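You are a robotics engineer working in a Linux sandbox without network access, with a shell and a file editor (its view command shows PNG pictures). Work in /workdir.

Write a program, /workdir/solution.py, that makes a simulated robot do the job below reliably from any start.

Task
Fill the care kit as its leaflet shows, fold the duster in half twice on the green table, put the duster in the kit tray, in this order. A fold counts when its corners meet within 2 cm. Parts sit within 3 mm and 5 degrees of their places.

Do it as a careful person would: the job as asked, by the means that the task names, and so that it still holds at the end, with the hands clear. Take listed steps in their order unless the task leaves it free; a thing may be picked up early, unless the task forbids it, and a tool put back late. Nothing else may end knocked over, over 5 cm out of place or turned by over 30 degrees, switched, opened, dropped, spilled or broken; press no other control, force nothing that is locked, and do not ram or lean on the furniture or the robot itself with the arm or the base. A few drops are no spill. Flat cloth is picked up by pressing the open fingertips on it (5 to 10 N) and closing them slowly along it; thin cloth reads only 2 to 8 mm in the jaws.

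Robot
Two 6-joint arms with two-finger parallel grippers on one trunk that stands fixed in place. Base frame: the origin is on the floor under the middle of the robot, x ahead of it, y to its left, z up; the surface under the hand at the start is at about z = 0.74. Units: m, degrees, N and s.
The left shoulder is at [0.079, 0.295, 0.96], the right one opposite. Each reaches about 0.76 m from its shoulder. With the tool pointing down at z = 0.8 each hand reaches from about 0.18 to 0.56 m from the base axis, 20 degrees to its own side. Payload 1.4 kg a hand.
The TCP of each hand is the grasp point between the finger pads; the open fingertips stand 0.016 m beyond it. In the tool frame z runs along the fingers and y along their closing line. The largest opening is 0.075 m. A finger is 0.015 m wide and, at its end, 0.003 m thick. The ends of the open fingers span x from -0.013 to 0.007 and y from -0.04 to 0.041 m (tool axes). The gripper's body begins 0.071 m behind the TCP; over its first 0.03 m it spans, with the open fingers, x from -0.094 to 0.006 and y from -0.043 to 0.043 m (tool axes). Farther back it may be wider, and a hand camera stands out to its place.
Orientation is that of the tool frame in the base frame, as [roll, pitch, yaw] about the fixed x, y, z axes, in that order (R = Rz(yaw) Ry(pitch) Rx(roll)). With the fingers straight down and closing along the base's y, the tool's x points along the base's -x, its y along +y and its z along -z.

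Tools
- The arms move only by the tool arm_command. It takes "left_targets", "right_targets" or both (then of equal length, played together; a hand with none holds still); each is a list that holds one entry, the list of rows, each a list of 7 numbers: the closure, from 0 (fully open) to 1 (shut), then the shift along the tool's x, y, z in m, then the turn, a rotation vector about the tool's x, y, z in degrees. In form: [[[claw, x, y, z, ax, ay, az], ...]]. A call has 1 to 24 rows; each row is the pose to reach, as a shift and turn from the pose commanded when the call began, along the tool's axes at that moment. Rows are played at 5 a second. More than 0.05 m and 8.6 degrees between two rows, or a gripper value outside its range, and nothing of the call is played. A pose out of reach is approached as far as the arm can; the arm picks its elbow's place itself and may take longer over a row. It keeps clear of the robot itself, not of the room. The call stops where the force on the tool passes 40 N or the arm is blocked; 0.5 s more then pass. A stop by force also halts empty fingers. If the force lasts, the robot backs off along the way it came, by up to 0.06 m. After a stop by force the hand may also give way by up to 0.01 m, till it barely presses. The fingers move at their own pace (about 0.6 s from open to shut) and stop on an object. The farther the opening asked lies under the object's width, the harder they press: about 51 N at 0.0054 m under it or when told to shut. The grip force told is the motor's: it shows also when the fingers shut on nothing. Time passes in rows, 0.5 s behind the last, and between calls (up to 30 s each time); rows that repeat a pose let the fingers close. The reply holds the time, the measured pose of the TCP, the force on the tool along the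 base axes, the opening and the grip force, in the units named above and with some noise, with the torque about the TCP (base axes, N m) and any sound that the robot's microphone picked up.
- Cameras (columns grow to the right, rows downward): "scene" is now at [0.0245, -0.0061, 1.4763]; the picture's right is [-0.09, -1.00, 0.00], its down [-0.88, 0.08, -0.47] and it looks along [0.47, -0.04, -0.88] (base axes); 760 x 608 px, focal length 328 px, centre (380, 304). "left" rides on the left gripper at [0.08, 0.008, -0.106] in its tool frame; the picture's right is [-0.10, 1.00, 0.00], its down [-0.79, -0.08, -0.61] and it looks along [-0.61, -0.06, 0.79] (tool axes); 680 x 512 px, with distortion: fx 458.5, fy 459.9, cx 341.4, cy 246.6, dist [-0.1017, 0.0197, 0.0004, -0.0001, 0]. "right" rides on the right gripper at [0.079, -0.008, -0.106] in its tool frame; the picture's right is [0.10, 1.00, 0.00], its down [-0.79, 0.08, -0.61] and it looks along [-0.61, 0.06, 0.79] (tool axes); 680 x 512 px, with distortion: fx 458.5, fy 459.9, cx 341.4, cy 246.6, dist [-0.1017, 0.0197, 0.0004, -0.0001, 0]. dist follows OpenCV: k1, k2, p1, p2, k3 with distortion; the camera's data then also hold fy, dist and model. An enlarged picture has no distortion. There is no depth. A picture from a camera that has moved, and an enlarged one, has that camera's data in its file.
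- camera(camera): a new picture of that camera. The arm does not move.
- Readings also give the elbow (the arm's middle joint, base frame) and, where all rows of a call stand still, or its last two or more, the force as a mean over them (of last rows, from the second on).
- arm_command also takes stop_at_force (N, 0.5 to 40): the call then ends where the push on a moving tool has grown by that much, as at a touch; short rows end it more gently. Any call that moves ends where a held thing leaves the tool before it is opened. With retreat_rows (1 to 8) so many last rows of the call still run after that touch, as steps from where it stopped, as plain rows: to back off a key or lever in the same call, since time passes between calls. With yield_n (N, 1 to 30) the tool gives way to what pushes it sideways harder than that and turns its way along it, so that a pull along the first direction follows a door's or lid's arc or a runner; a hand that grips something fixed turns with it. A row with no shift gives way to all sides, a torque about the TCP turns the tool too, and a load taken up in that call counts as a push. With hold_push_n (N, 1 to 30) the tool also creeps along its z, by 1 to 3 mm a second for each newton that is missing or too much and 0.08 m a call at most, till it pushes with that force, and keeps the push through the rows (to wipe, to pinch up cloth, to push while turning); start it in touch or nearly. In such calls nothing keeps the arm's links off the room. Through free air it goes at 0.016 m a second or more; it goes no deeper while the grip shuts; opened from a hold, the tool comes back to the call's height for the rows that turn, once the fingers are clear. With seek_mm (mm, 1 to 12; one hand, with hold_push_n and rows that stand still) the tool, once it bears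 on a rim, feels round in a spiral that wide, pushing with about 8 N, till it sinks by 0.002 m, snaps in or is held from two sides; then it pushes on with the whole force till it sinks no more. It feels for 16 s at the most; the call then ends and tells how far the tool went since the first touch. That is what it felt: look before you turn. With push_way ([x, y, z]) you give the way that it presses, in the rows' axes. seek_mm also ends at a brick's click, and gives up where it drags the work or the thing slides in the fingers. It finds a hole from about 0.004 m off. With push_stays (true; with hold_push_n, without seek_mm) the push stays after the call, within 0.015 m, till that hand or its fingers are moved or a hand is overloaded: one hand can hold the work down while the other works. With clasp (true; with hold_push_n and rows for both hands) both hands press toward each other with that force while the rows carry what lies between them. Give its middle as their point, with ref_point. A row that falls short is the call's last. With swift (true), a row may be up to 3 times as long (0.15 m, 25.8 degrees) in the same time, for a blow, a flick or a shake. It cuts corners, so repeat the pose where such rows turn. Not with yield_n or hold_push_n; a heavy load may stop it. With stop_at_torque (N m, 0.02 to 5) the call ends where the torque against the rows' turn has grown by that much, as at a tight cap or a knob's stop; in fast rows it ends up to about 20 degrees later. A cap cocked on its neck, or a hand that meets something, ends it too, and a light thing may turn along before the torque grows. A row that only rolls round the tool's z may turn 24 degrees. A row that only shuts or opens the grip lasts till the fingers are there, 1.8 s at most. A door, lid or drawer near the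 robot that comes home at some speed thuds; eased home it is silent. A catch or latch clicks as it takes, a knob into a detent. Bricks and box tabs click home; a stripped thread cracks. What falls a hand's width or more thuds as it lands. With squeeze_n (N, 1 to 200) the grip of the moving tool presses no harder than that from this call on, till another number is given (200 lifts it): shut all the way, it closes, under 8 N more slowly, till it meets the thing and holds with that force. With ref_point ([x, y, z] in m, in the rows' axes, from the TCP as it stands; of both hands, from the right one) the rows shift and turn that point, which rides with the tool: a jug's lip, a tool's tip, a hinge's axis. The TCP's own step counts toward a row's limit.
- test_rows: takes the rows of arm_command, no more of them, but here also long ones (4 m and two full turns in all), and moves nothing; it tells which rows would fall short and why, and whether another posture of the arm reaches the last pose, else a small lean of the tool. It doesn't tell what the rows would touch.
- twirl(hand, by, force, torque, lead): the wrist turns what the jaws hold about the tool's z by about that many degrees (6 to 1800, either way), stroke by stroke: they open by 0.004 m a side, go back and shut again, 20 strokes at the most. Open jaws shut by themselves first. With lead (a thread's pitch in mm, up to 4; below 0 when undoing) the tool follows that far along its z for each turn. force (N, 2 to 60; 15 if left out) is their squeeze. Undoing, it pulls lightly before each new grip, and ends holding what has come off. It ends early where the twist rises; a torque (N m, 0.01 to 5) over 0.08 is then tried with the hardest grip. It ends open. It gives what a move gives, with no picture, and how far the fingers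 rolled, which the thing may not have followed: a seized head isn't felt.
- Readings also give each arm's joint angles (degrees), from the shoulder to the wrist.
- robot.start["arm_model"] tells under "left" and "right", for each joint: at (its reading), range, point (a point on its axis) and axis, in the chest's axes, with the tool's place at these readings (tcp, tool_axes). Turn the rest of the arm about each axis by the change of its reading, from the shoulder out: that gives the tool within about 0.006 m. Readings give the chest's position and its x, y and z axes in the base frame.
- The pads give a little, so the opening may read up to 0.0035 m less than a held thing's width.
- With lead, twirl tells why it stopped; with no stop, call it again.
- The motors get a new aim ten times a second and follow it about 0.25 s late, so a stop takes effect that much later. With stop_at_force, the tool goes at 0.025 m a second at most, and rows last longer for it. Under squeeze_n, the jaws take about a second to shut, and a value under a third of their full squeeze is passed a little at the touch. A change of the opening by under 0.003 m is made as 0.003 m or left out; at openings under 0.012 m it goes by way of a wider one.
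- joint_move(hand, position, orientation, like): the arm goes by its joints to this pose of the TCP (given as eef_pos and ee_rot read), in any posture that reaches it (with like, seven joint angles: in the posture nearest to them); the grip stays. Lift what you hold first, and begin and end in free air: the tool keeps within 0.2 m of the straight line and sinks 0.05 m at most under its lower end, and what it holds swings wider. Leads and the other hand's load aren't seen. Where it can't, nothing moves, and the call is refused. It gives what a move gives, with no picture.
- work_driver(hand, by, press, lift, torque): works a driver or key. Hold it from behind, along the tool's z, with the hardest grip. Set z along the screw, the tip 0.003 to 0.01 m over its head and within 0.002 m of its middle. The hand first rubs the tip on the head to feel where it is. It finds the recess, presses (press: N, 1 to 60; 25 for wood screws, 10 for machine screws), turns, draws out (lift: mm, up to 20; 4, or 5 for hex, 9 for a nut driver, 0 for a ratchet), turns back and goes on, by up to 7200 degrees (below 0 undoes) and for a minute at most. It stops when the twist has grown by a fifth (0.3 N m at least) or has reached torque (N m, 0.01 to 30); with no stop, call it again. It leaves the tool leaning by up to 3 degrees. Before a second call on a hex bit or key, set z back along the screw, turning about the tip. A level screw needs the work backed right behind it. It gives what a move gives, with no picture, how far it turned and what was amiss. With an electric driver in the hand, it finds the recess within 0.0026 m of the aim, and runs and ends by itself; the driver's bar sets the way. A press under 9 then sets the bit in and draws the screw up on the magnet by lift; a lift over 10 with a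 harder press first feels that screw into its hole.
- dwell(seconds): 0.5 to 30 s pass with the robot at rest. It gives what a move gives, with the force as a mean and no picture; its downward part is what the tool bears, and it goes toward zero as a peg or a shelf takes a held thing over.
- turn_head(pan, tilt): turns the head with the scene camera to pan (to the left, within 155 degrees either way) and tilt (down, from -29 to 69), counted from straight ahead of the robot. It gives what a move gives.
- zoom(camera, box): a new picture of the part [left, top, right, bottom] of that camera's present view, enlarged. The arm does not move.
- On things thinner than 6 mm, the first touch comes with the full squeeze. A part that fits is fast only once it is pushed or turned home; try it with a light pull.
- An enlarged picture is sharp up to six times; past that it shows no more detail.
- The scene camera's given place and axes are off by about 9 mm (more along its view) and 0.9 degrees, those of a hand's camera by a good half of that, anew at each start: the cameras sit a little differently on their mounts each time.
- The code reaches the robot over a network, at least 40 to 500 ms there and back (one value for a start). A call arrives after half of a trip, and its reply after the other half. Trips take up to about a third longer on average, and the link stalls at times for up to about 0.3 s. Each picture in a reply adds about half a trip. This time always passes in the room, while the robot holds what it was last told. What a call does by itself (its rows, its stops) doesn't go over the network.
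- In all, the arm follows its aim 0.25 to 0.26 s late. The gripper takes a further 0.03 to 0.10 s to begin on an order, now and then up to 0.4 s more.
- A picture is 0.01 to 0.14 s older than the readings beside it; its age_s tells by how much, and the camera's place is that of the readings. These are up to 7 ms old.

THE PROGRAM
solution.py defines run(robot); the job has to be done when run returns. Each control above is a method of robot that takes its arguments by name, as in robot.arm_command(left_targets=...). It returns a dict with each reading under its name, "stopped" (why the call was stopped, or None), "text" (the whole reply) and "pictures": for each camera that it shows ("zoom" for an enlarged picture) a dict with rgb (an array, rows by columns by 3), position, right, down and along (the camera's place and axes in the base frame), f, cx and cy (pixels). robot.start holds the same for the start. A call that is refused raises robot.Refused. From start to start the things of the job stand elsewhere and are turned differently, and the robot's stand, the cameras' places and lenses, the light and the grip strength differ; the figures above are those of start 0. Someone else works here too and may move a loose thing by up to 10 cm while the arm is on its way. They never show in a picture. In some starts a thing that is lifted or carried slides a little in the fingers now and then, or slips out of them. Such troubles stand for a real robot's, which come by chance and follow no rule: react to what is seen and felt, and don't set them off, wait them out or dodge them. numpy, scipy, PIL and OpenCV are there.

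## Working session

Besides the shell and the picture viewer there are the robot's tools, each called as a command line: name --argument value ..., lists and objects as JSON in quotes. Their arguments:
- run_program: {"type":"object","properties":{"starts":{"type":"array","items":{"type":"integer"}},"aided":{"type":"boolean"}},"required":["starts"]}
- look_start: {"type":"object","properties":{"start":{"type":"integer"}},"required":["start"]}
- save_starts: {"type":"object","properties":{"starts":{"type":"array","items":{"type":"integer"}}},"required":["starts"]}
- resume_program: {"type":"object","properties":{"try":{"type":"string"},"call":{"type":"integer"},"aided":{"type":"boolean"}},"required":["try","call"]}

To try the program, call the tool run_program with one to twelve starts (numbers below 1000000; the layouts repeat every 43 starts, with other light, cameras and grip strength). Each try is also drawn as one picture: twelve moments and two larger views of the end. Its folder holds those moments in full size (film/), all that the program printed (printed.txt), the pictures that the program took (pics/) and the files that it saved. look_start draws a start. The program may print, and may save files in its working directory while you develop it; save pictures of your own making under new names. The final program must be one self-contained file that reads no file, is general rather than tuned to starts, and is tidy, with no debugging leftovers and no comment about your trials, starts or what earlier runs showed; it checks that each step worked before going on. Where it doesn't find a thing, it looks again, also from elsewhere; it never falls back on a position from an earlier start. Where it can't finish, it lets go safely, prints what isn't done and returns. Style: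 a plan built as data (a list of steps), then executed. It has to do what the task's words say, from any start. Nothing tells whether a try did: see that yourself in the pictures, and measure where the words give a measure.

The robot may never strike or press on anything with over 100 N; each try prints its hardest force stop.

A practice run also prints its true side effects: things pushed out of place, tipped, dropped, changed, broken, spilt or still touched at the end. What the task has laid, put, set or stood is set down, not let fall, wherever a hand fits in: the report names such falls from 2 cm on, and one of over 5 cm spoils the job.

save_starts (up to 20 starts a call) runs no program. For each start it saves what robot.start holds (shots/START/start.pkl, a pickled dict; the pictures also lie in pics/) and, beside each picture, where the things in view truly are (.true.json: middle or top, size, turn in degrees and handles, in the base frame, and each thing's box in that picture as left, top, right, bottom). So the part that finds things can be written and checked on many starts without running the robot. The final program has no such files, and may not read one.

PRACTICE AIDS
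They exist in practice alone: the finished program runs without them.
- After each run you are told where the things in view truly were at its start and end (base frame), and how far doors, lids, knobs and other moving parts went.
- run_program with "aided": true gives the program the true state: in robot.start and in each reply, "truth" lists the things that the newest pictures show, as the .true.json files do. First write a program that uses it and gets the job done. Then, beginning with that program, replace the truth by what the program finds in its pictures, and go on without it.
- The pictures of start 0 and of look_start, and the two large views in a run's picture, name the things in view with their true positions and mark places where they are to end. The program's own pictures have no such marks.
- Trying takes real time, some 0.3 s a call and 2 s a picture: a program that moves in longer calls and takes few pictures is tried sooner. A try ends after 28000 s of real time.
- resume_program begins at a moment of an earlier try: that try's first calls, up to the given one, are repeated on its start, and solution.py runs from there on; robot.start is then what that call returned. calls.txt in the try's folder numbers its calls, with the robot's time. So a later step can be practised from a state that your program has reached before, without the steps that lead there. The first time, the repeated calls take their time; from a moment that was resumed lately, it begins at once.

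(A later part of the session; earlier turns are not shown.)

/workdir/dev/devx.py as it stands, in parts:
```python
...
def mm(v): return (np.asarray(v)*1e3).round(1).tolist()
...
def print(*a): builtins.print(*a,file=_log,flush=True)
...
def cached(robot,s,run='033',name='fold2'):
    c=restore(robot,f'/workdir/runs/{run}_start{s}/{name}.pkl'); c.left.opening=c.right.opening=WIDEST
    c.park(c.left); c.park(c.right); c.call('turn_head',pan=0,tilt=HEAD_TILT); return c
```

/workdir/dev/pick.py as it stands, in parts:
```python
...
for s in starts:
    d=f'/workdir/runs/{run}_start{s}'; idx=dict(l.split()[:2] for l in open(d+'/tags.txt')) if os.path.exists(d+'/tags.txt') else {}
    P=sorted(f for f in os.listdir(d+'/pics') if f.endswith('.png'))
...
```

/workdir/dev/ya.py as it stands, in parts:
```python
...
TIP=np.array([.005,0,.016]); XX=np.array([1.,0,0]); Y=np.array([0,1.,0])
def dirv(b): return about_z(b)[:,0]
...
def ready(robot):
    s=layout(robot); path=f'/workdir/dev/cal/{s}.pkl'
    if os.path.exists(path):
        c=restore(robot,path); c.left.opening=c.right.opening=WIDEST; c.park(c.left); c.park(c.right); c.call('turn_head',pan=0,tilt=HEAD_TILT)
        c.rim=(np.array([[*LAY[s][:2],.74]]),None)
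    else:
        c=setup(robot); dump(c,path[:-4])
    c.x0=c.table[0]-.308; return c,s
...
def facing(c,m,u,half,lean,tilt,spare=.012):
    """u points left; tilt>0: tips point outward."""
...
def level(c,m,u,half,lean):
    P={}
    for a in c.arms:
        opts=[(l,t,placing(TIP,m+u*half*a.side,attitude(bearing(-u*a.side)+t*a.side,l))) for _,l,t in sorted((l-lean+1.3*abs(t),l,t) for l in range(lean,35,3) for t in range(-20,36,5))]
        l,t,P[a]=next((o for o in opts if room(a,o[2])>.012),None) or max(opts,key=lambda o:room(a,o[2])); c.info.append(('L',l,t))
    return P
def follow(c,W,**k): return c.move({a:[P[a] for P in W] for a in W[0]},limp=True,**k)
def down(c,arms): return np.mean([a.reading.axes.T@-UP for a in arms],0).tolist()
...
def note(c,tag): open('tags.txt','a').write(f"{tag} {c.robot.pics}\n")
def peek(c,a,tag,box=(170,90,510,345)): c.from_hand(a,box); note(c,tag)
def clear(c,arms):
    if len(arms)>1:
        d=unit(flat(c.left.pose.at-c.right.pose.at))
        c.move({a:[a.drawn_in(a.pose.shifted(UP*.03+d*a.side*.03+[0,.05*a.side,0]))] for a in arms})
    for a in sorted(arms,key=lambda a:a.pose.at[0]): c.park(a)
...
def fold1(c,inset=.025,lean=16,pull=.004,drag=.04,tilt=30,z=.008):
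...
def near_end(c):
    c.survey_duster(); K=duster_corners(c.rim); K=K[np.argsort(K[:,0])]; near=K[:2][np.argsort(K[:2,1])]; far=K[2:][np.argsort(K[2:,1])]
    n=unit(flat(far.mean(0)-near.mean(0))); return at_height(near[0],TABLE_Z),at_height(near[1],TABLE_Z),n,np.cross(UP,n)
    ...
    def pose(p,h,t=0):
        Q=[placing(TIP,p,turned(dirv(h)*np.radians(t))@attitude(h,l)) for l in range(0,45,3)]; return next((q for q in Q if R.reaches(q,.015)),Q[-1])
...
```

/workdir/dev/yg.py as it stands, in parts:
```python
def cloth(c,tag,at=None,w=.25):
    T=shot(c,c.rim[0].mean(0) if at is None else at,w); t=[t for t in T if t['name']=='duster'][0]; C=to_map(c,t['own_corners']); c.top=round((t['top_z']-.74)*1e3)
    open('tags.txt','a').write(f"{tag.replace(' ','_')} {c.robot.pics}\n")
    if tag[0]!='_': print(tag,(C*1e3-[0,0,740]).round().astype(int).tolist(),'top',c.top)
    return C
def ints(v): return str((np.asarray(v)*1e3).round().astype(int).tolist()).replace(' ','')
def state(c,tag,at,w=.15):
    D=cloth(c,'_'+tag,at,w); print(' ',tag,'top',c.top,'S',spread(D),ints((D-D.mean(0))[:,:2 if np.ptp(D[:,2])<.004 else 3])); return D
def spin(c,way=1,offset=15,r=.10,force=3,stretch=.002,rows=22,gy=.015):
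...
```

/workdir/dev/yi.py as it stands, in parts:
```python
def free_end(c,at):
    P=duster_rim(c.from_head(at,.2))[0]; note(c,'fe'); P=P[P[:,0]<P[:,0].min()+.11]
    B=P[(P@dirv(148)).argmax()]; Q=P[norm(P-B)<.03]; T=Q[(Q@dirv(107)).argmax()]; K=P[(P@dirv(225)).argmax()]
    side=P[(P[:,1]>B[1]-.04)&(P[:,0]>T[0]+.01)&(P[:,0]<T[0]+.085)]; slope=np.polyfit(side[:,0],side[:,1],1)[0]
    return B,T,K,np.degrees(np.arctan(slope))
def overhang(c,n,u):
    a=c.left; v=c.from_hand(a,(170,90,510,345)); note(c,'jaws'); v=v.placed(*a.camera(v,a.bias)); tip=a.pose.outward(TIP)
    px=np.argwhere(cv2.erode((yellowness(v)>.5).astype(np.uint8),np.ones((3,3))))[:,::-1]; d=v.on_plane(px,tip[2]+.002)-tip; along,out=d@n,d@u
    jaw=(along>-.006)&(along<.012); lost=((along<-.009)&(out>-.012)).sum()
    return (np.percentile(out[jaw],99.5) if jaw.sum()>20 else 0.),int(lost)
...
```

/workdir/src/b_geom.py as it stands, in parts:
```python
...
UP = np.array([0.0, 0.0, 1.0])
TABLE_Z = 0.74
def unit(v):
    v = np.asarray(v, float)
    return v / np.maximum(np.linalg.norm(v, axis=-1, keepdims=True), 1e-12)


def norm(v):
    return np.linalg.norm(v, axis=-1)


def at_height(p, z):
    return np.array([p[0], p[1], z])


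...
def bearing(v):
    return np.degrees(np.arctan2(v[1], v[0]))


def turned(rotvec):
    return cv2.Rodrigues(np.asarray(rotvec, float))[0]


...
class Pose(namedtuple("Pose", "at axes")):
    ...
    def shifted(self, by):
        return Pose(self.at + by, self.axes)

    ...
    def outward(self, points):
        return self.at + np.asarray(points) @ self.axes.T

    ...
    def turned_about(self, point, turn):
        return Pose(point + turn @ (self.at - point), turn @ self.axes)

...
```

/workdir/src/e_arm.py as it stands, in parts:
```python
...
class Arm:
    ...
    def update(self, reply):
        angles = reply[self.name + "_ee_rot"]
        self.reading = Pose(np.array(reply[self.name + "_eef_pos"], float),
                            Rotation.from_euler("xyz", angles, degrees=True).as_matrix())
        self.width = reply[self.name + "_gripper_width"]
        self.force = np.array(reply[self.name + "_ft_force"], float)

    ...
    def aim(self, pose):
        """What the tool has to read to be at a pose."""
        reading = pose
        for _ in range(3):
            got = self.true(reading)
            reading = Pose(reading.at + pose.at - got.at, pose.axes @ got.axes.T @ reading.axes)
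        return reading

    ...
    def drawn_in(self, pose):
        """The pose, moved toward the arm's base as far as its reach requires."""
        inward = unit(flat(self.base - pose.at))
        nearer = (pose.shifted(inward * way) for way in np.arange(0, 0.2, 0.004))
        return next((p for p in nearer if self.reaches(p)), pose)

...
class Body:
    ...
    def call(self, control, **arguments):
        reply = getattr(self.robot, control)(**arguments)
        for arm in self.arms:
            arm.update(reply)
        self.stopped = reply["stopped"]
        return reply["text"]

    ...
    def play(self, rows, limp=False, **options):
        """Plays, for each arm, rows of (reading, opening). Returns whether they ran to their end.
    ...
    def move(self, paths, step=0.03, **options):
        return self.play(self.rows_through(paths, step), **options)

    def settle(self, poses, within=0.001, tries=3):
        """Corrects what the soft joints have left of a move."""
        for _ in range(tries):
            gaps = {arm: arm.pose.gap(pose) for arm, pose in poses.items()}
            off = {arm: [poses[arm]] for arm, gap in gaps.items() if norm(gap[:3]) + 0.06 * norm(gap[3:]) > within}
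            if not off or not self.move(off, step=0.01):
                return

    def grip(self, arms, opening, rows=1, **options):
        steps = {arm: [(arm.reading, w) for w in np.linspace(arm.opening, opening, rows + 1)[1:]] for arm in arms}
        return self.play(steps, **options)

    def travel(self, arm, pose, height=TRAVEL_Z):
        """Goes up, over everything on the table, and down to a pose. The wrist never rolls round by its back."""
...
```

View /workdir/pics/m.png

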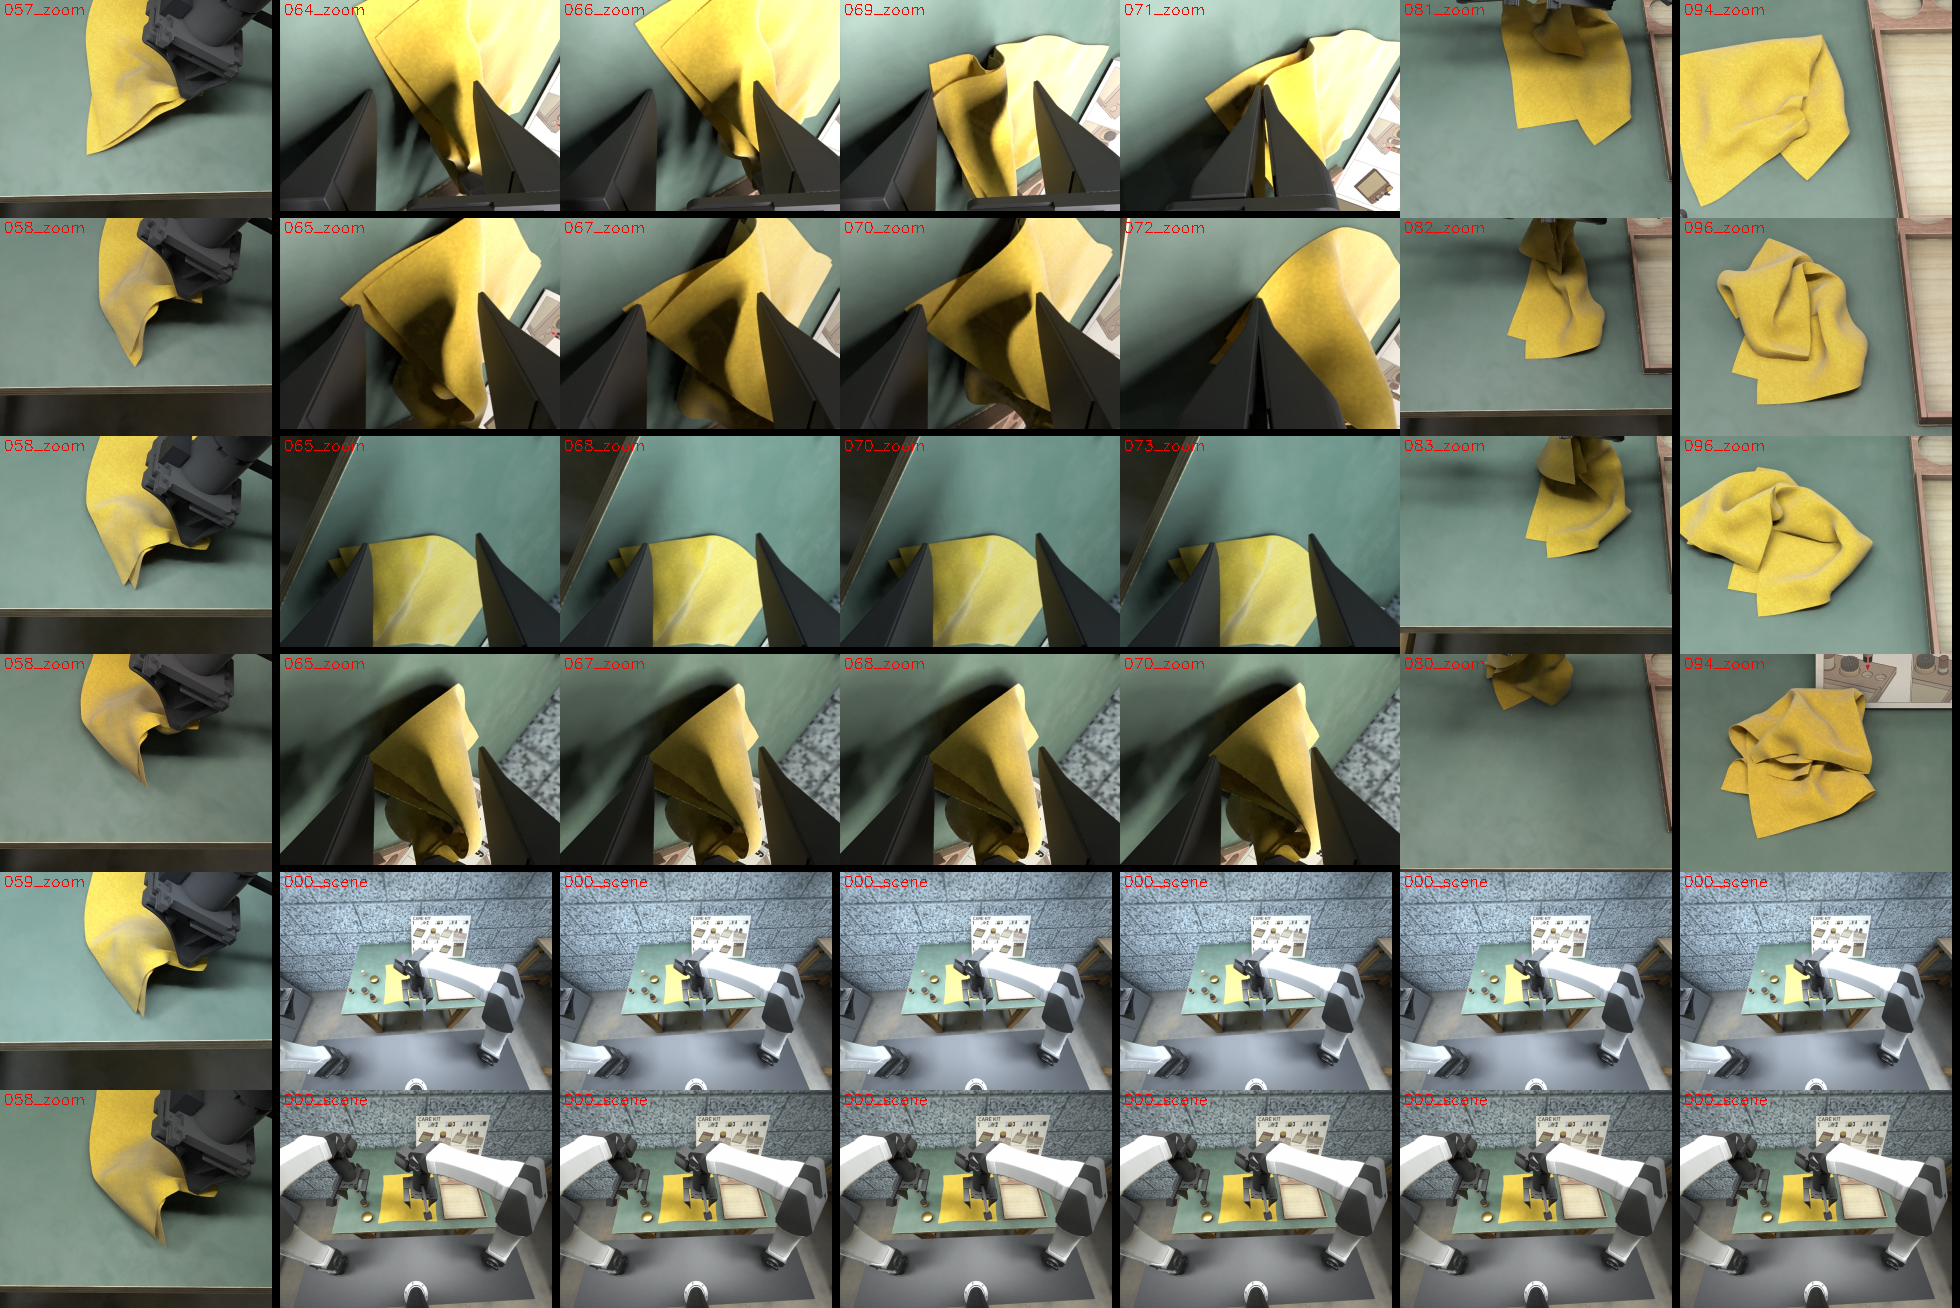

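```bash
cd /workdir
python3 - <<'E'
import os,cv2,numpy as np
ims=[]
for run,s in(('049',0),('048',0),('049',10),('048',10),('049',14),('048',14),('049',29),('048',8)):
    d=f'runs/{run}_start{s}'; idx=dict(l.split()[:2] for l in open(d+'/tags.txt')); P=sorted(f for f in os.listdir(d+'/pics') if f.endswith('.png'))
    im=cv2.imread(f"{d}/pics/{P[int(idx['jaws'])+2]}"); h,w=im.shape[:2]; im=im[int(h*.12):int(h*.8),int(w*.25):int(w*.8)]
    im=(255*(im/255.)**.55).astype(np.uint8); im=cv2.resize(im,(480,445),interpolation=cv2.INTER_CUBIC); cv2.putText(im,f'{run}/{s}',(5,20),0,.7,(0,0,255),2); ims.append(im)
cv2.imwrite('pics/m.png',np.vstack([np.hstack(ims[:4]),np.hstack(ims[4:])]))
E
```

```text
(no output)
```

View /workdir/pics/m.png

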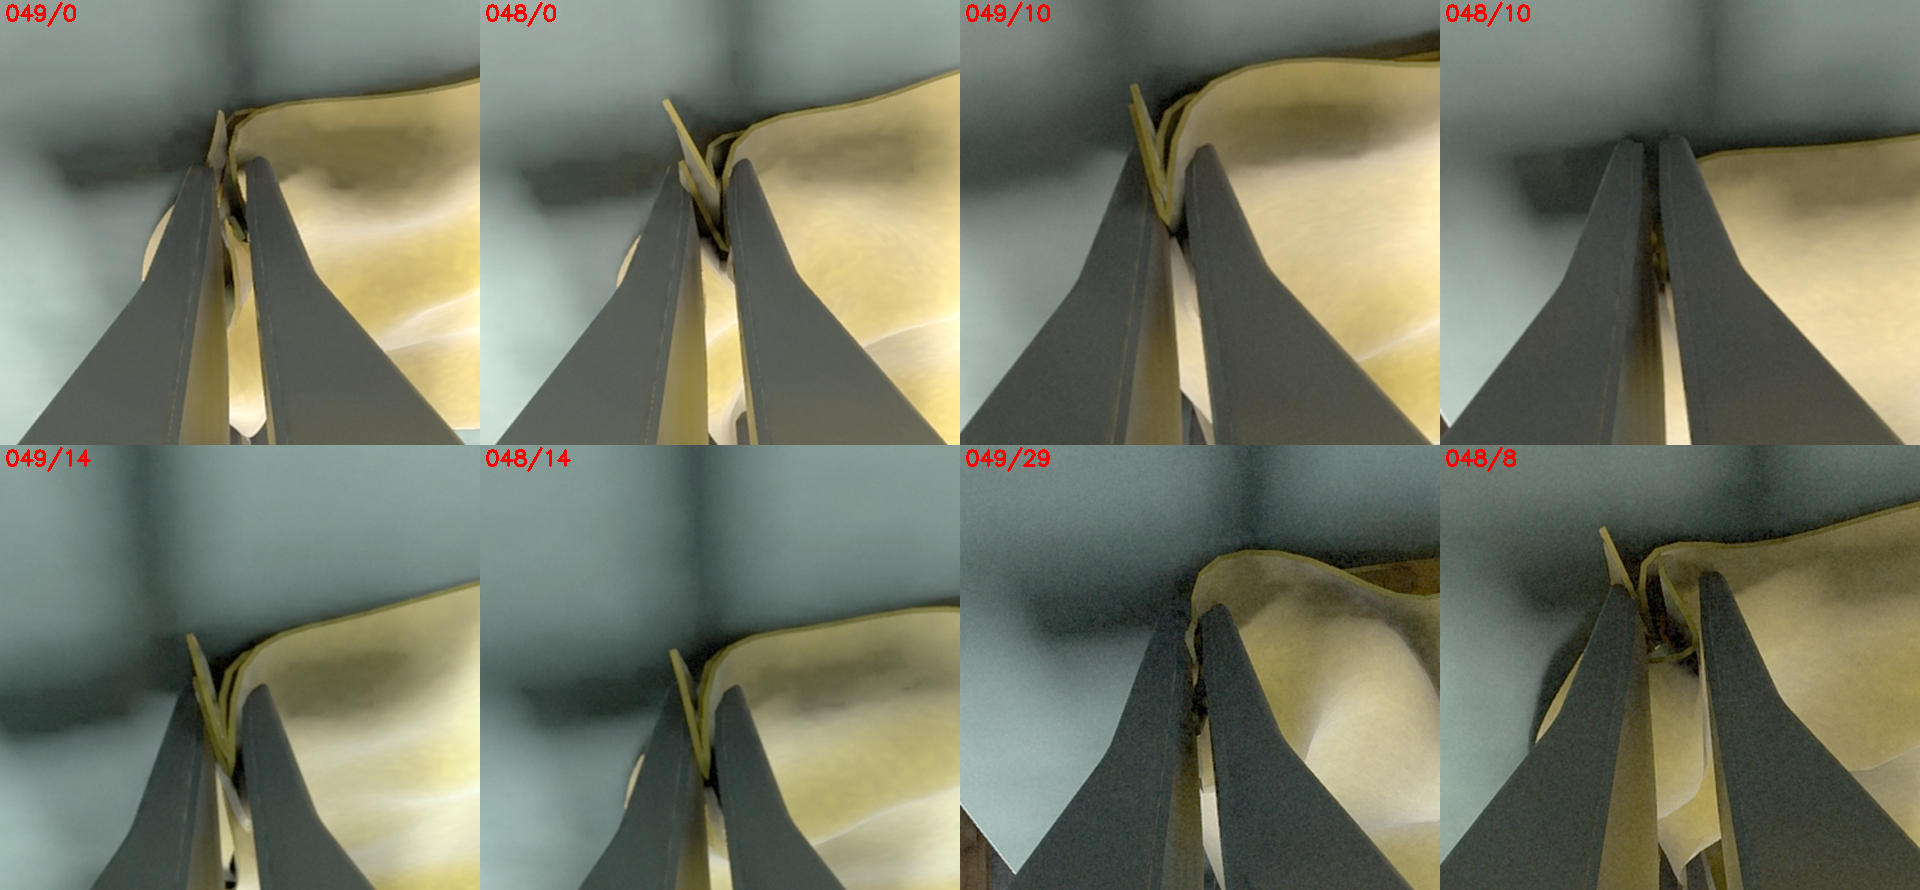

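```bash
cd /workdir && for s in 28 8; do grep -B12 -A16 "stopped in row 10" runs/049_start$s/replies.txt | grep -v "elbow\|chest\|head\|joint" | cut -c1-260; done; echo; grep -n "hold_push_n': 12" -A14 runs/049_start14/replies.txt | grep -v "elbow\|chest\|head\|joint" | cut -c1-200
```

```text
right_ft_force: [-1.7, -0.4, 1.0]
right_moment: [0.06, -0.04, 0.0]
right_gripper_width: 0.0341
right_grasp_force: 0.0
stops so far: 1, the hardest at 40 N
stopped in row 10 (left hand): the force on the tool passed its limit at 40 N (the readings are from after the stop); the commanded pose is now the measured one
#46 zoom {'camera': 'left', 'box': [170, 90, 510, 345]}
#47 zoom {'camera': 'scene', 'box': [290, 293, 468, 435]}
right_ft_force: [-2.5, -1.0, 1.6]
right_moment: [0.03, -0.03, -0.04]
right_gripper_width: 0.0375
right_grasp_force: 0.1
stops so far: 1, the hardest at 40 N
stopped in row 10 (left hand): the force on the tool passed its limit at 40 N (the readings are from after the stop); the commanded pose is now the measured one
#45 zoom {'camera': 'left', 'box': [170, 90, 510, 345]}
#46 zoom {'camera': 'scene', 'box': [268, 287, 479, 455]}

801:#44 arm_command {'left_targets': 22, 'right_targets': 22, 'hold_push_n': 12, 'push_way': [0.5209302795500803, 0.02335547612736877, 0.8473579005056375]}
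802-t: 95.4
803-left_eef_pos: [0.3657, 0.1114, 0.7614]
804-left_ee_rot: [171.9, 32.8, 90.2]
805-left_ft_force: [-0.2, 0.6, 2.8]
806-left_moment: [0.0, 0.06, -0.03]
807-left_gripper_width: 0.0122
808-left_grasp_force: 0.2
811-right_eef_pos: [0.3714, 0.013, 0.7708]
812-right_ee_rot: [-168.7, 35.7, -79.5]
813-right_ft_force: [0.1, 0.3, 1.5]
814-right_moment: [0.03, 0.02, -0.03]
815-right_gripper_width: 0.0129
--
825:#45 arm_command {'left_targets': 6, 'right_targets': 6, 'hold_push_n': 12, 'push_way': [0.5209302795500803, 0.02335547612736877, 0.8473579005056375]}
826-t: 102.4
827-left_eef_pos: [0.374, 0.1104, 0.7599]
828-left_ee_rot: [170.1, 32.3, 89.1]
829-left_ft_force: [-1.6, 1.1, 13.6]
830-left_mean force: [-2.88, 1.74, 13.62]
831-left_moment: [0.01, 0.07, 0.01]
832-left_gripper_width: 0.0043
833-left_grasp_force: 11.2
836-right_eef_pos: [0.3776, 0.0084, 0.7687]
837-right_ee_rot: [-166.8, 33.7, -78.8]
838-right_ft_force: [-3.3, -2.4, 13.1]
839-right_mean force: [-3.6, -2.07, 13.36]
```

```bash
cd /workdir && for r in 049_start0 049_start10 049_start14 049_start29 049_start28 048_start0 048_start10 048_start14 048_start8; do echo == $r; awk '/^#/{if(/hold_push_n.: 1[256]/){p=2}else if(p&&/arm_command/){p--}; if(p&&/arm_command/)printf "\n%s ",substr($0,1,40)} p&&/left_gripper_width|left_grasp_force|left_ft_force|stopped/{printf "%s | ",substr($0,1,150)}' runs/$r/replies.txt; echo; done; sed -n '/^#44 /,/^#45 /p' runs/049_start14/replies.txt | tail -5
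```

```text
== 049_start0

#45 arm_command {'left_targets': 22, 'ri left_ft_force: [-0.9, 2.0, 15.6] | left_gripper_width: 0.0043 | left_grasp_force: 6.5 | 
#48 arm_command {'left_targets': 24, 'ri left_ft_force: [-2.8, 5.8, -4.5] | left_gripper_width: 0.0018 | left_grasp_force: 50.8 | left_ft_force: [-1.1, 5.5, -3.1] | left_gripper_width: 0.0018 | left_grasp_force: 50.8 | 
== 049_start10

#45 arm_command {'left_targets': 22, 'ri left_ft_force: [0.5, 1.0, 9.3] | left_gripper_width: 0.003 | left_grasp_force: 58.3 | 
#48 arm_command {'left_targets': 24, 'ri left_ft_force: [1.7, 4.6, 1.8] | left_gripper_width: 0.003 | left_grasp_force: 58.2 | left_ft_force: [1.4, 3.7, 1.0] | left_gripper_width: 0.003 | left_grasp_force: 58.3 | 
== 049_start14

#44 arm_command {'left_targets': 22, 'ri left_ft_force: [-0.2, 0.6, 2.8] | left_gripper_width: 0.0122 | left_grasp_force: 0.2 | stopped in row 16 (left hand): the held thing left the tool; the commanded pose is now the measured one | 
#45 arm_command {'left_targets': 6, 'rig left_ft_force: [-1.6, 1.1, 13.6] | left_gripper_width: 0.0043 | left_grasp_force: 11.2 | 
#48 arm_command {'left_targets': 23, 'ri left_ft_force: [2.9, -0.8, 1.3] | left_gripper_width: 0.0043 | left_grasp_force: 10.1 | left_ft_force: [2.1, -1.0, 2.6] | left_gripper_width: 0.0043 | left_grasp_force: 10.1 | 
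== 049_start29

#43 arm_command {'left_targets': 21, 'ri left_ft_force: [0.8, 0.4, 1.5] | left_gripper_width: 0.0091 | left_grasp_force: 1.1 | stopped in row 16 (left hand): the held thing left the tool; the commanded pose is now the measured one | 
#44 arm_command {'left_targets': 5, 'rig left_ft_force: [-3.2, 1.3, 13.5] | left_gripper_width: 0.0018 | left_grasp_force: 56.1 | 
#47 arm_command {'left_targets': 23, 'ri left_ft_force: [-1.8, 2.0, -3.1] | left_gripper_width: 0.0018 | left_grasp_force: 55.7 | left_ft_force: [-1.0, 0.5, -1.2] | left_gripper_width: 0.0018 | left_grasp_force: 55.8 | 
== 049_start28

#45 arm_command {'left_targets': 22, 'ri left_ft_force: [-0.3, 1.9, 4.0] | left_gripper_width: 0.0371 | left_grasp_force: 0.0 | stopped in row 10 (left hand): the force on the tool passed its limit at 40 N (the readings are from after the stop); the commanded pose is now the me | 
== 048_start0

#43 arm_command {'left_targets': 22, 'ri left_ft_force: [0.3, 1.5, 12.8] | left_gripper_width: 0.0045 | left_grasp_force: 17.2 | 
#46 arm_command {'left_targets': 23, 'ri left_ft_force: [1.2, 10.9, 1.4] | left_gripper_width: 0.0043 | left_grasp_force: 15.9 | left_ft_force: [1.8, 12.3, 1.7] | left_gripper_width: 0.0043 | left_grasp_force: 15.6 | 
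== 048_start10

#45 arm_command {'left_targets': 22, 'ri left_ft_force: [-0.9, 0.5, 1.9] | left_gripper_width: 0.0159 | left_grasp_force: 0.1 | stopped in row 15 (left hand): the held thing left the tool; the commanded pose is now the measured one | 
#46 arm_command {'left_targets': 7, 'rig left_ft_force: [-2.1, 1.6, 11.8] | left_gripper_width: 0.0019 | left_grasp_force: 53.3 | 
#49 arm_command {'left_targets': 24, 'ri left_ft_force: [2.6, -0.4, 2.1] | left_gripper_width: 0.0019 | left_grasp_force: 53.1 | left_ft_force: [2.8, -0.6, 1.8] | left_gripper_width: 0.0019 | left_grasp_force: 53.1 | 
== 048_start14

#44 arm_command {'left_targets': 22, 'ri left_ft_force: [-2.3, 2.8, 15.5] | left_gripper_width: 0.0025 | left_grasp_force: 56.3 | 
#47 arm_command {'left_targets': 22, 'ri left_ft_force: [2.6, 3.6, 2.5] | left_gripper_width: 0.0025 | left_grasp_force: 55.9 | left_ft_force: [2.4, 3.5, -0.1] | left_gripper_width: 0.0025 | left_grasp_force: 56.4 | 
== 048_start8

#44 arm_command {'left_targets': 24, 'ri left_ft_force: [-0.8, 0.9, 15.8] | left_gripper_width: 0.0072 | left_grasp_force: 33.7 | 
#47 arm_command {'left_targets': 23, 'ri left_ft_force: [0.5, 11.5, 0.1] | left_gripper_width: 0.0018 | left_grasp_force: 58.0 | left_ft_force: [-0.2, 12.1, 1.0] | left_gripper_width: 0.0018 | left_grasp_force: 58.0 | 
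chest position: [-0.0, -0.0002, 0.96]
chest axes: [[1.0, 0.0, 0.0001], [0.0, 1.0, 0.0], [-0.0001, 0.0, 1.0]]
head pan, tilt: [-0.1, 54.0]
stopped in row 16 (left hand): the held thing left the tool; the commanded pose is now the measured one
#45 arm_command {'left_targets': 6, 'right_targets': 6, 'hold_push_n': 12, 'push_way': [0.5209302795500803, 0.02335547612736877, 0.8473579005056375]}
```

```bash
cd /workdir
sed -i 's/        self.width = reply\[self.name + "_gripper_width"\]/        self.width, self.squeeze = reply[self.name + "_gripper_width"], reply[self.name + "_grasp_force"]/' src/e_arm.py
cat > dev/yk.py <<'E'
def gather2(c,poses,w,force,step,inward,pause=.010,last=6,stride=.0034):
    arms=list(poses); c.grip(arms,w); tip=lambda a,x:np.arcsin(step.get(a,0)/max(x,.02)); ax=np.cross(inward,UP)
    poses={a:p.turned_about(p.outward(TIP),turned(ax*tip(a,w))).shifted(UP*step.get(a,0)/2) for a,p in poses.items()}
    for a,p in poses.items():
        if norm(a.pose.at-p.at)>.08: c.travel(a,p.shifted(-p.axes[:,2]*.04),height=.84)
    low={a:p.shifted(UP*.007) for a,p in poses.items()}
    c.move({a:[p.shifted(UP*.015),p] for a,p in low.items()},step=.012); c.settle(low)
    ws=[w]*8+list(np.linspace(w,pause,int((w-pause)/stride)+1)[1:]); n=c.robot.n
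    c.play({a:[(a.reading,x) for x in ws] for a in arms},limp=True,hold_push_n=force,push_way=down(c,arms)); s1=c.stopped; w1=[a.width for a in arms]
    c.play({a:[(a.reading,x) for x in [pause]*2+[0]*3] for a in arms},limp=True,hold_push_n=last,push_way=down(c,arms))
    print(' shut',[ints(a.pose.outward(TIP)-p.outward(TIP)) for a,p in poses.items()],mm(w1),[(mm(a.width),round(a.squeeze)) for a in arms],'calls',c.robot.n-n,s1 and s1[:50]); return {a:a.pose.outward(TIP) for a in arms}
def end_pinch(c,C,a0=-.004,w=.041,force=12,ia=.014,ic=.020,lean=30,st=.0005,sr=0.,tag='',**o):
    R,Lf=c.right,c.left; Cl,O,n,u=near_end(c); d=a0+w/2; c.info=[]
    ats={R:Cl+n*(d-.002)+u*ic,Lf:O+n*(d-.003)-u*ia}; M=(ats[R]+ats[Lf])/2; half=norm(ats[R]-ats[Lf])/2; v=unit(ats[Lf]-ats[R]); print(' before',ints((C[3]-C[0])[:2]),'near finger - B0',mm((ats[Lf]-C[0])@n-w/2),'slant',round(bearing(v)-bearing(u)))
    got=gather2(c,level(c,M,v,half,lean),w,force,{Lf:st,R:sr},n,**o); half=norm(got[R]-got[Lf])/2; over,lost=overhang(c,n,u); note(c,'jaws'+tag)
    return at_height((got[R]+got[Lf])/2,TABLE_Z),u,half,over
def trial(c,C,P,tag,tilt=-25,wo=.04,lean=30):
    M,u,half,over=end_pinch(c,C,tag=tag,**P); n=np.cross(u,UP); F=lambda x,z,t:facing(c,M+n*x+UP*z,u,half+.001,lean,t)
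    follow(c,[F(.003,.03,0),F(.055,.10,0)],step=.015); c.call('dwell',seconds=.5); peek(c,c.left,'up'+tag,(100,40,580,400))
    D=cloth(c,'_up'+tag,M+n*.1,.2); d=D[[0,3]]-c.left.pose.outward(TIP); ok=norm(d).max()<.03; print('  lifted','OK' if ok else 'LOST',ints(d),'far',ints((D-C)[[1,2]]@n),[(mm(a.width),round(a.squeeze)) for a in c.arms])
    Q=F(.008,.010,tilt); follow(c,[F(.025,.04,tilt*.6),F(.004,.014,tilt),Q],step=.012); t=c.info[-1][0]; sh=-(n*np.cos(np.radians(t))+UP*np.sin(np.radians(t)))*wo/2
    c.play({a:[(a.aim(p.shifted(sh*k)),wo*k) for k in (.15,.3,.5,.75,1,1,1)] for a,p in Q.items()},limp=True)
    c.move({a:[a.drawn_in(a.pose.shifted(UP*.04-XX*.005))] for a in c.arms},step=.008,limp=True); clear(c,c.arms)
    D=cloth(c,'_back'+tag,M+n*.14,.22); print('  back',ints((D-C)@n),'far pair',ints((D[2]-D[1])[:2]),'z',ints(D[[0,3],2]-.74)); return D
def slay(c,C,P={},tilt=-25,zl=.014,wo=.04,pull=.001,lean=30,back=.029,raise_=.008,path=((-.01,.286,0),(.06,.275,10),(.13,.245,20),(.185,.195,28),(.2,.125,28))):
    M,u,half,over=end_pinch(c,C,**P); half+=pull; over-=.006; L=.288; c.info=[]; xf=max(.30,c.x0+.04); y=M[1]; up=unit(Y*2*half+UP*raise_)
    F=lambda x,z,t,y=y,u=up:facing(c,np.array([x,y,TABLE_Z+z]),u,half,lean,t)
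    follow(c,[facing(c,M+UP*.03,u,half,lean,0),F(M[0]+.02,.15,0),F(M[0]+.06,.25,0),F(max(xf,.36),L+.025,0),F(xf-.03,L+.025,0)],step=.02); c.call('dwell',seconds=1)
    D=cloth(c,'_hang',np.array([xf,y,.85]),.25); print('  hang',ints(D-c.left.pose.outward(TIP)))
    follow(c,[F(xf+x,z,t) for x,z,t in path],step=.014); print('  plan',c.info[-5:])
    D=cloth(c,'_half',np.array([xf+.08,y,.74]),.2); B,T,K,ang=free_end(c,np.array([xf+.08,y,.74]))
    print('  half free',ints((D[[1,2]]-[xf,y+half+over,.74])[:,:2]),'seen-true',ints((B-D[1])[:2]),ints((T-D[2])[:2]),'closed',ints((K-B)[:2]),'ang',round(ang,1))
    E=(B+T)/2 if norm(B-T)>.005 else B+XX*.002
    n=dirv(np.clip(ang,-8,8)); v=np.cross(UP,n); T=E+n*back-v*(half+over)
    Q=F(T[0],zl,tilt,T[1],v); t=c.info[-1][0]
    follow(c,[F(T[0]+.1,.085,tilt*.5+8,(y+T[1])/2,unit(up+v)),F(T[0]+.02,zl+.018,tilt,T[1],v),Q],step=.012); c.settle(Q,.002,1)
    mid=E+[.07,-.08,0]; D=state(c,'placed',mid); print('   tilt',t,'corner-tip',ints(D[[0,3]]-c.left.pose.outward(TIP)),'free moved',ints((D[[1,2]].mean(0)-E)[:2])); peek(c,c.left,'h1')
    cl=n*np.cos(np.radians(t))+UP*np.sin(np.radians(t)); sh=-cl*wo/2
    c.play({a:[(a.aim(p.shifted(sh*k)),wo*k) for k in (.15,.3,.5,.75,1,1,1)] for a,p in Q.items()},limp=True); peek(c,c.left,'h2')
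    c.move({a:[a.drawn_in(a.pose.shifted(UP*.04-XX*.005))] for a in c.arms},step=.008,limp=True); clear(c,c.arms); return state(c,'END',mid)
E
cat > dev/y1.py <<'E'
def experiment(robot):
    c,s=ready(robot); fold1(c); C=spin(c,1)
    P={0:dict(w=.038),10:dict(w=.035),14:dict(w=.041,force=6),28:dict(w=.038,force=7),29:dict(w=.041),8:dict(w=.038,a0=-.007,force=9)}[s]; print('VAR',P)
    for k in 'ab': C=trial(c,C,P,k)
    slay(c,C,P)
E
./mk.sh dev/ya.py dev/yb.py dev/yd.py dev/yg.py dev/yi.py dev/yk.py dev/y1.py
```

```text
(no output)
```

run_program --starts '[0,10,14,28,29,8]' --aided true

```text
start 0: the program ran to its end; ended at 234 s after 111 calls; force stops 0; side effects: none; picture: runs/051_start0/film.png
truly, at the start (base frame, m): polish tin middle [0.356, 0.335, 0.755], turned 120.0 degrees; oil bottle middle [0.445, 0.283, 0.779], turned 68.0 degrees; buffing brush middle [0.637, 0.288, 0.759], turned 42.0 degrees; filler stick middle [0.701, 0.227, 0.765], turned -64.0 degrees; filler stick middle [0.264, 0.264, 0.765], turned -78.0 degrees; duster middle [0.423, 0.032, 0.74], its own corners [[0.253, 0.196, 0.741], [0.262, -0.128, 0.741], [0.585, -0.125, 0.741], [0.576, 0.198, 0.741]], 100% lying open; green table top [0.535, -0.02, 0.74], turned -90.0 degrees; kit tray top [0.389, -0.286, 0.745], turned -90.0 degrees; kit tray middle [0.43, -0.286, 0.753], turned -90.0 degrees
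truly, at the end (base frame, m): polish tin middle [0.356, 0.335, 0.755], turned 120.0 degrees; oil bottle middle [0.445, 0.283, 0.779], turned 68.0 degrees; buffing brush middle [0.637, 0.288, 0.759], turned 42.0 degrees; filler stick middle [0.701, 0.227, 0.765], turned -64.0 degrees; filler stick middle [0.264, 0.264, 0.765], turned -78.0 degrees; duster middle [0.478, -0.011, 0.749], its own corners [[0.443, 0.067, 0.741], [0.367, -0.051, 0.741], [0.426, 0.095, 0.741], [0.439, 0.077, 0.75]], 32% lying open; green table top [0.535, -0.02, 0.74], turned -90.0 degrees; kit tray top [0.389, -0.286, 0.745], turned -90.0 degrees

start 10: the program ran to its end; ended at 217 s after 100 calls; force stops 0; side effects: duster is still touched; picture: runs/051_start10/film.png
truly, at the start (base frame, m): polish tin middle [0.428, 0.342, 0.755], turned -80.0 degrees; oil bottle middle [0.648, 0.422, 0.779], turned -50.0 degrees; buffing brush middle [0.514, 0.308, 0.759], turned -131.0 degrees; filler stick middle [0.561, 0.388, 0.765], turned 73.0 degrees; filler stick middle [0.338, 0.396, 0.765], turned 82.0 degrees; duster middle [0.489, 0.084, 0.74], its own corners [[0.312, 0.242, 0.741], [0.333, -0.081, 0.741], [0.655, -0.067, 0.741], [0.635, 0.256, 0.741]], 100% lying open; green table top [0.585, 0.03, 0.74], turned -90.0 degrees; kit tray top [0.439, -0.236, 0.745], turned -90.0 degrees; kit tray middle [0.48, -0.236, 0.753], turned -90.0 degrees
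truly, at the end (base frame, m): polish tin middle [0.428, 0.342, 0.755], turned -80.0 degrees; oil bottle middle [0.648, 0.422, 0.779], turned -50.0 degrees; buffing brush middle [0.514, 0.308, 0.759], turned -131.0 degrees; filler stick middle [0.561, 0.388, 0.765], turned 73.0 degrees; filler stick middle [0.338, 0.396, 0.765], turned 82.0 degrees; duster middle [0.503, 0.027, 0.781], its own corners [[0.542, 0.022, 0.743], [0.349, -0.075, 0.746], [0.491, 0.211, 0.741], [0.509, 0.116, 0.864]], 46% lying open; green table top [0.585, 0.03, 0.74], turned -90.0 degrees; kit tray top [0.439, -0.236, 0.745], turned -90.0 degrees; kit tray middle [0.48, -0.236, 0.753], turned -90.0 degrees; care kit leaflet middle [0.785, -0.152, 0.873], turned -93.0 degrees

start 14: the program ran to its end; ended at 229 s after 110 calls; force stops 0; side effects: none; picture: runs/051_start14/film.png
truly, at the start (base frame, m): polish tin middle [0.423, 0.418, 0.755], turned 28.0 degrees; oil bottle middle [0.679, 0.383, 0.779], turned -144.0 degrees; buffing brush middle [0.544, 0.39, 0.759], turned 39.0 degrees; filler stick middle [0.738, 0.304, 0.765], turned 170.0 degrees; filler stick middle [0.523, 0.318, 0.765], turned 159.0 degrees; duster middle [0.537, 0.109, 0.74], its own corners [[0.358, 0.264, 0.741], [0.383, -0.058, 0.741], [0.705, -0.04, 0.741], [0.68, 0.282, 0.741]], 100% lying open; green table top [0.635, 0.03, 0.74], turned -90.0 degrees; kit tray top [0.489, -0.236, 0.745], turned -90.0 degrees; kit tray middle [0.53, -0.236, 0.753], turned -90.0 degrees
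truly, at the end (base frame, m): polish tin middle [0.423, 0.418, 0.755], turned 28.0 degrees; oil bottle middle [0.679, 0.383, 0.779], turned -144.0 degrees; buffing brush middle [0.544, 0.39, 0.759], turned 39.0 degrees; filler stick middle [0.738, 0.304, 0.765], turned 170.0 degrees; filler stick middle [0.523, 0.318, 0.765], turned 159.0 degrees; duster middle [0.59, 0.026, 0.752], its own corners [[0.534, 0.085, 0.741], [0.491, 0.003, 0.754], [0.539, 0.132, 0.741], [0.526, 0.085, 0.745]], 27% lying open; green table top [0.635, 0.03, 0.74], turned -90.0 degrees; kit tray top [0.489, -0.236, 0.745], turned -90.0 degrees

start 28: the program ran to its end; ended at 231 s after 111 calls; force stops 0; side effects: none; picture: runs/051_start28/film.png
truly, at the start (base frame, m): polish tin middle [0.632, 0.287, 0.755], turned 166.0 degrees; oil bottle middle [0.336, 0.251, 0.779], turned -75.0 degrees; buffing brush middle [0.282, 0.401, 0.759], turned -177.0 degrees; filler stick middle [0.551, 0.331, 0.765], turned 133.0 degrees; filler stick middle [0.334, 0.373, 0.765], turned -18.0 degrees; duster middle [0.435, 0.049, 0.74], its own corners [[0.238, 0.181, 0.741], [0.303, -0.136, 0.741], [0.621, -0.077, 0.741], [0.556, 0.239, 0.741]], 100% lying open; green table top [0.535, -0.02, 0.74], turned -90.0 degrees; kit tray top [0.389, -0.286, 0.745], turned -90.0 degrees; kit tray middle [0.43, -0.286, 0.753], turned -90.0 degrees
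truly, at the end (base frame, m): polish tin middle [0.632, 0.287, 0.755], turned 166.0 degrees; oil bottle middle [0.336, 0.251, 0.779], turned -75.0 degrees; buffing brush middle [0.282, 0.401, 0.759], turned -177.0 degrees; filler stick middle [0.551, 0.331, 0.765], turned 133.0 degrees; filler stick middle [0.334, 0.373, 0.765], turned -18.0 degrees; duster middle [0.451, -0.086, 0.752], its own corners [[0.377, -0.036, 0.75], [0.356, -0.042, 0.742], [0.353, -0.032, 0.741], [0.4, -0.024, 0.763]], 22% lying open; green table top [0.535, -0.02, 0.74], turned -90.0 degrees; kit tray top [0.389, -0.286, 0.745], turned -90.0 degrees

start 29: the program ran to its end; ended at 223 s after 107 calls; force stops 0; side effects: none; picture: runs/051_start29/film.png
truly, at the start (base frame, m): polish tin middle [0.556, 0.252, 0.755], turned -106.0 degrees; oil bottle middle [0.402, 0.236, 0.779], turned -160.0 degrees; buffing brush middle [0.468, 0.302, 0.759], turned -52.0 degrees; filler stick middle [0.468, 0.389, 0.765], turned -61.0 degrees; filler stick middle [0.609, 0.331, 0.765], turned 7.0 degrees; duster middle [0.549, 0.019, 0.74], its own corners [[0.373, 0.178, 0.741], [0.391, -0.145, 0.741], [0.714, -0.133, 0.741], [0.696, 0.189, 0.741]], 100% lying open; green table top [0.635, -0.02, 0.74], turned -90.0 degrees; kit tray top [0.489, -0.286, 0.745], turned -90.0 degrees; kit tray middle [0.53, -0.286, 0.753], turned -90.0 degrees
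truly, at the end (base frame, m): polish tin middle [0.556, 0.252, 0.755], turned -106.0 degrees; oil bottle middle [0.402, 0.236, 0.779], turned -160.0 degrees; buffing brush middle [0.468, 0.302, 0.759], turned -52.0 degrees; filler stick middle [0.468, 0.389, 0.765], turned -61.0 degrees; filler stick middle [0.609, 0.331, 0.765], turned 7.0 degrees; duster middle [0.519, -0.025, 0.745], its own corners [[0.442, 0.048, 0.742], [0.436, 0.033, 0.741], [0.45, 0.046, 0.741], [0.459, 0.027, 0.766]], 26% lying open; green table top [0.635, -0.02, 0.74], turned -90.0 degrees; kit tray top [0.489, -0.286, 0.745], turned -90.0 degrees

start 8: the program ran to its end; ended at 260 s after 111 calls; force stops 0; side effects: none; picture: runs/051_start8/film.png
truly, at the start (base frame, m): polish tin middle [0.301, 0.248, 0.755], turned 179.0 degrees; oil bottle middle [0.621, 0.328, 0.779], turned 78.0 degrees; buffing brush middle [0.386, 0.275, 0.759], turned 40.0 degrees; filler stick middle [0.478, 0.333, 0.765], turned -32.0 degrees; filler stick middle [0.456, 0.285, 0.765], turned -167.0 degrees; duster middle [0.434, 0.024, 0.74], its own corners [[0.269, 0.193, 0.741], [0.268, -0.131, 0.741], [0.591, -0.137, 0.741], [0.592, 0.186, 0.741]], 100% lying open; green table top [0.535, -0.02, 0.74], turned -90.0 degrees; kit tray top [0.389, -0.286, 0.745], turned -90.0 degrees; kit tray middle [0.43, -0.286, 0.753], turned -90.0 degrees
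truly, at the end (base frame, m): polish tin middle [0.301, 0.248, 0.755], turned 179.0 degrees; oil bottle middle [0.621, 0.328, 0.779], turned 78.0 degrees; buffing brush middle [0.386, 0.275, 0.759], turned 40.0 degrees; filler stick middle [0.478, 0.333, 0.765], turned -32.0 degrees; filler stick middle [0.456, 0.285, 0.765], turned -167.0 degrees; duster middle [0.446, -0.041, 0.748], its own corners [[0.423, -0.048, 0.742], [0.325, -0.057, 0.741], [0.362, 0.042, 0.741], [0.383, 0.038, 0.742]], 32% lying open; green table top [0.535, -0.02, 0.74], turned -90.0 degrees; kit tray top [0.389, -0.286, 0.745], turned -90.0 degrees
```

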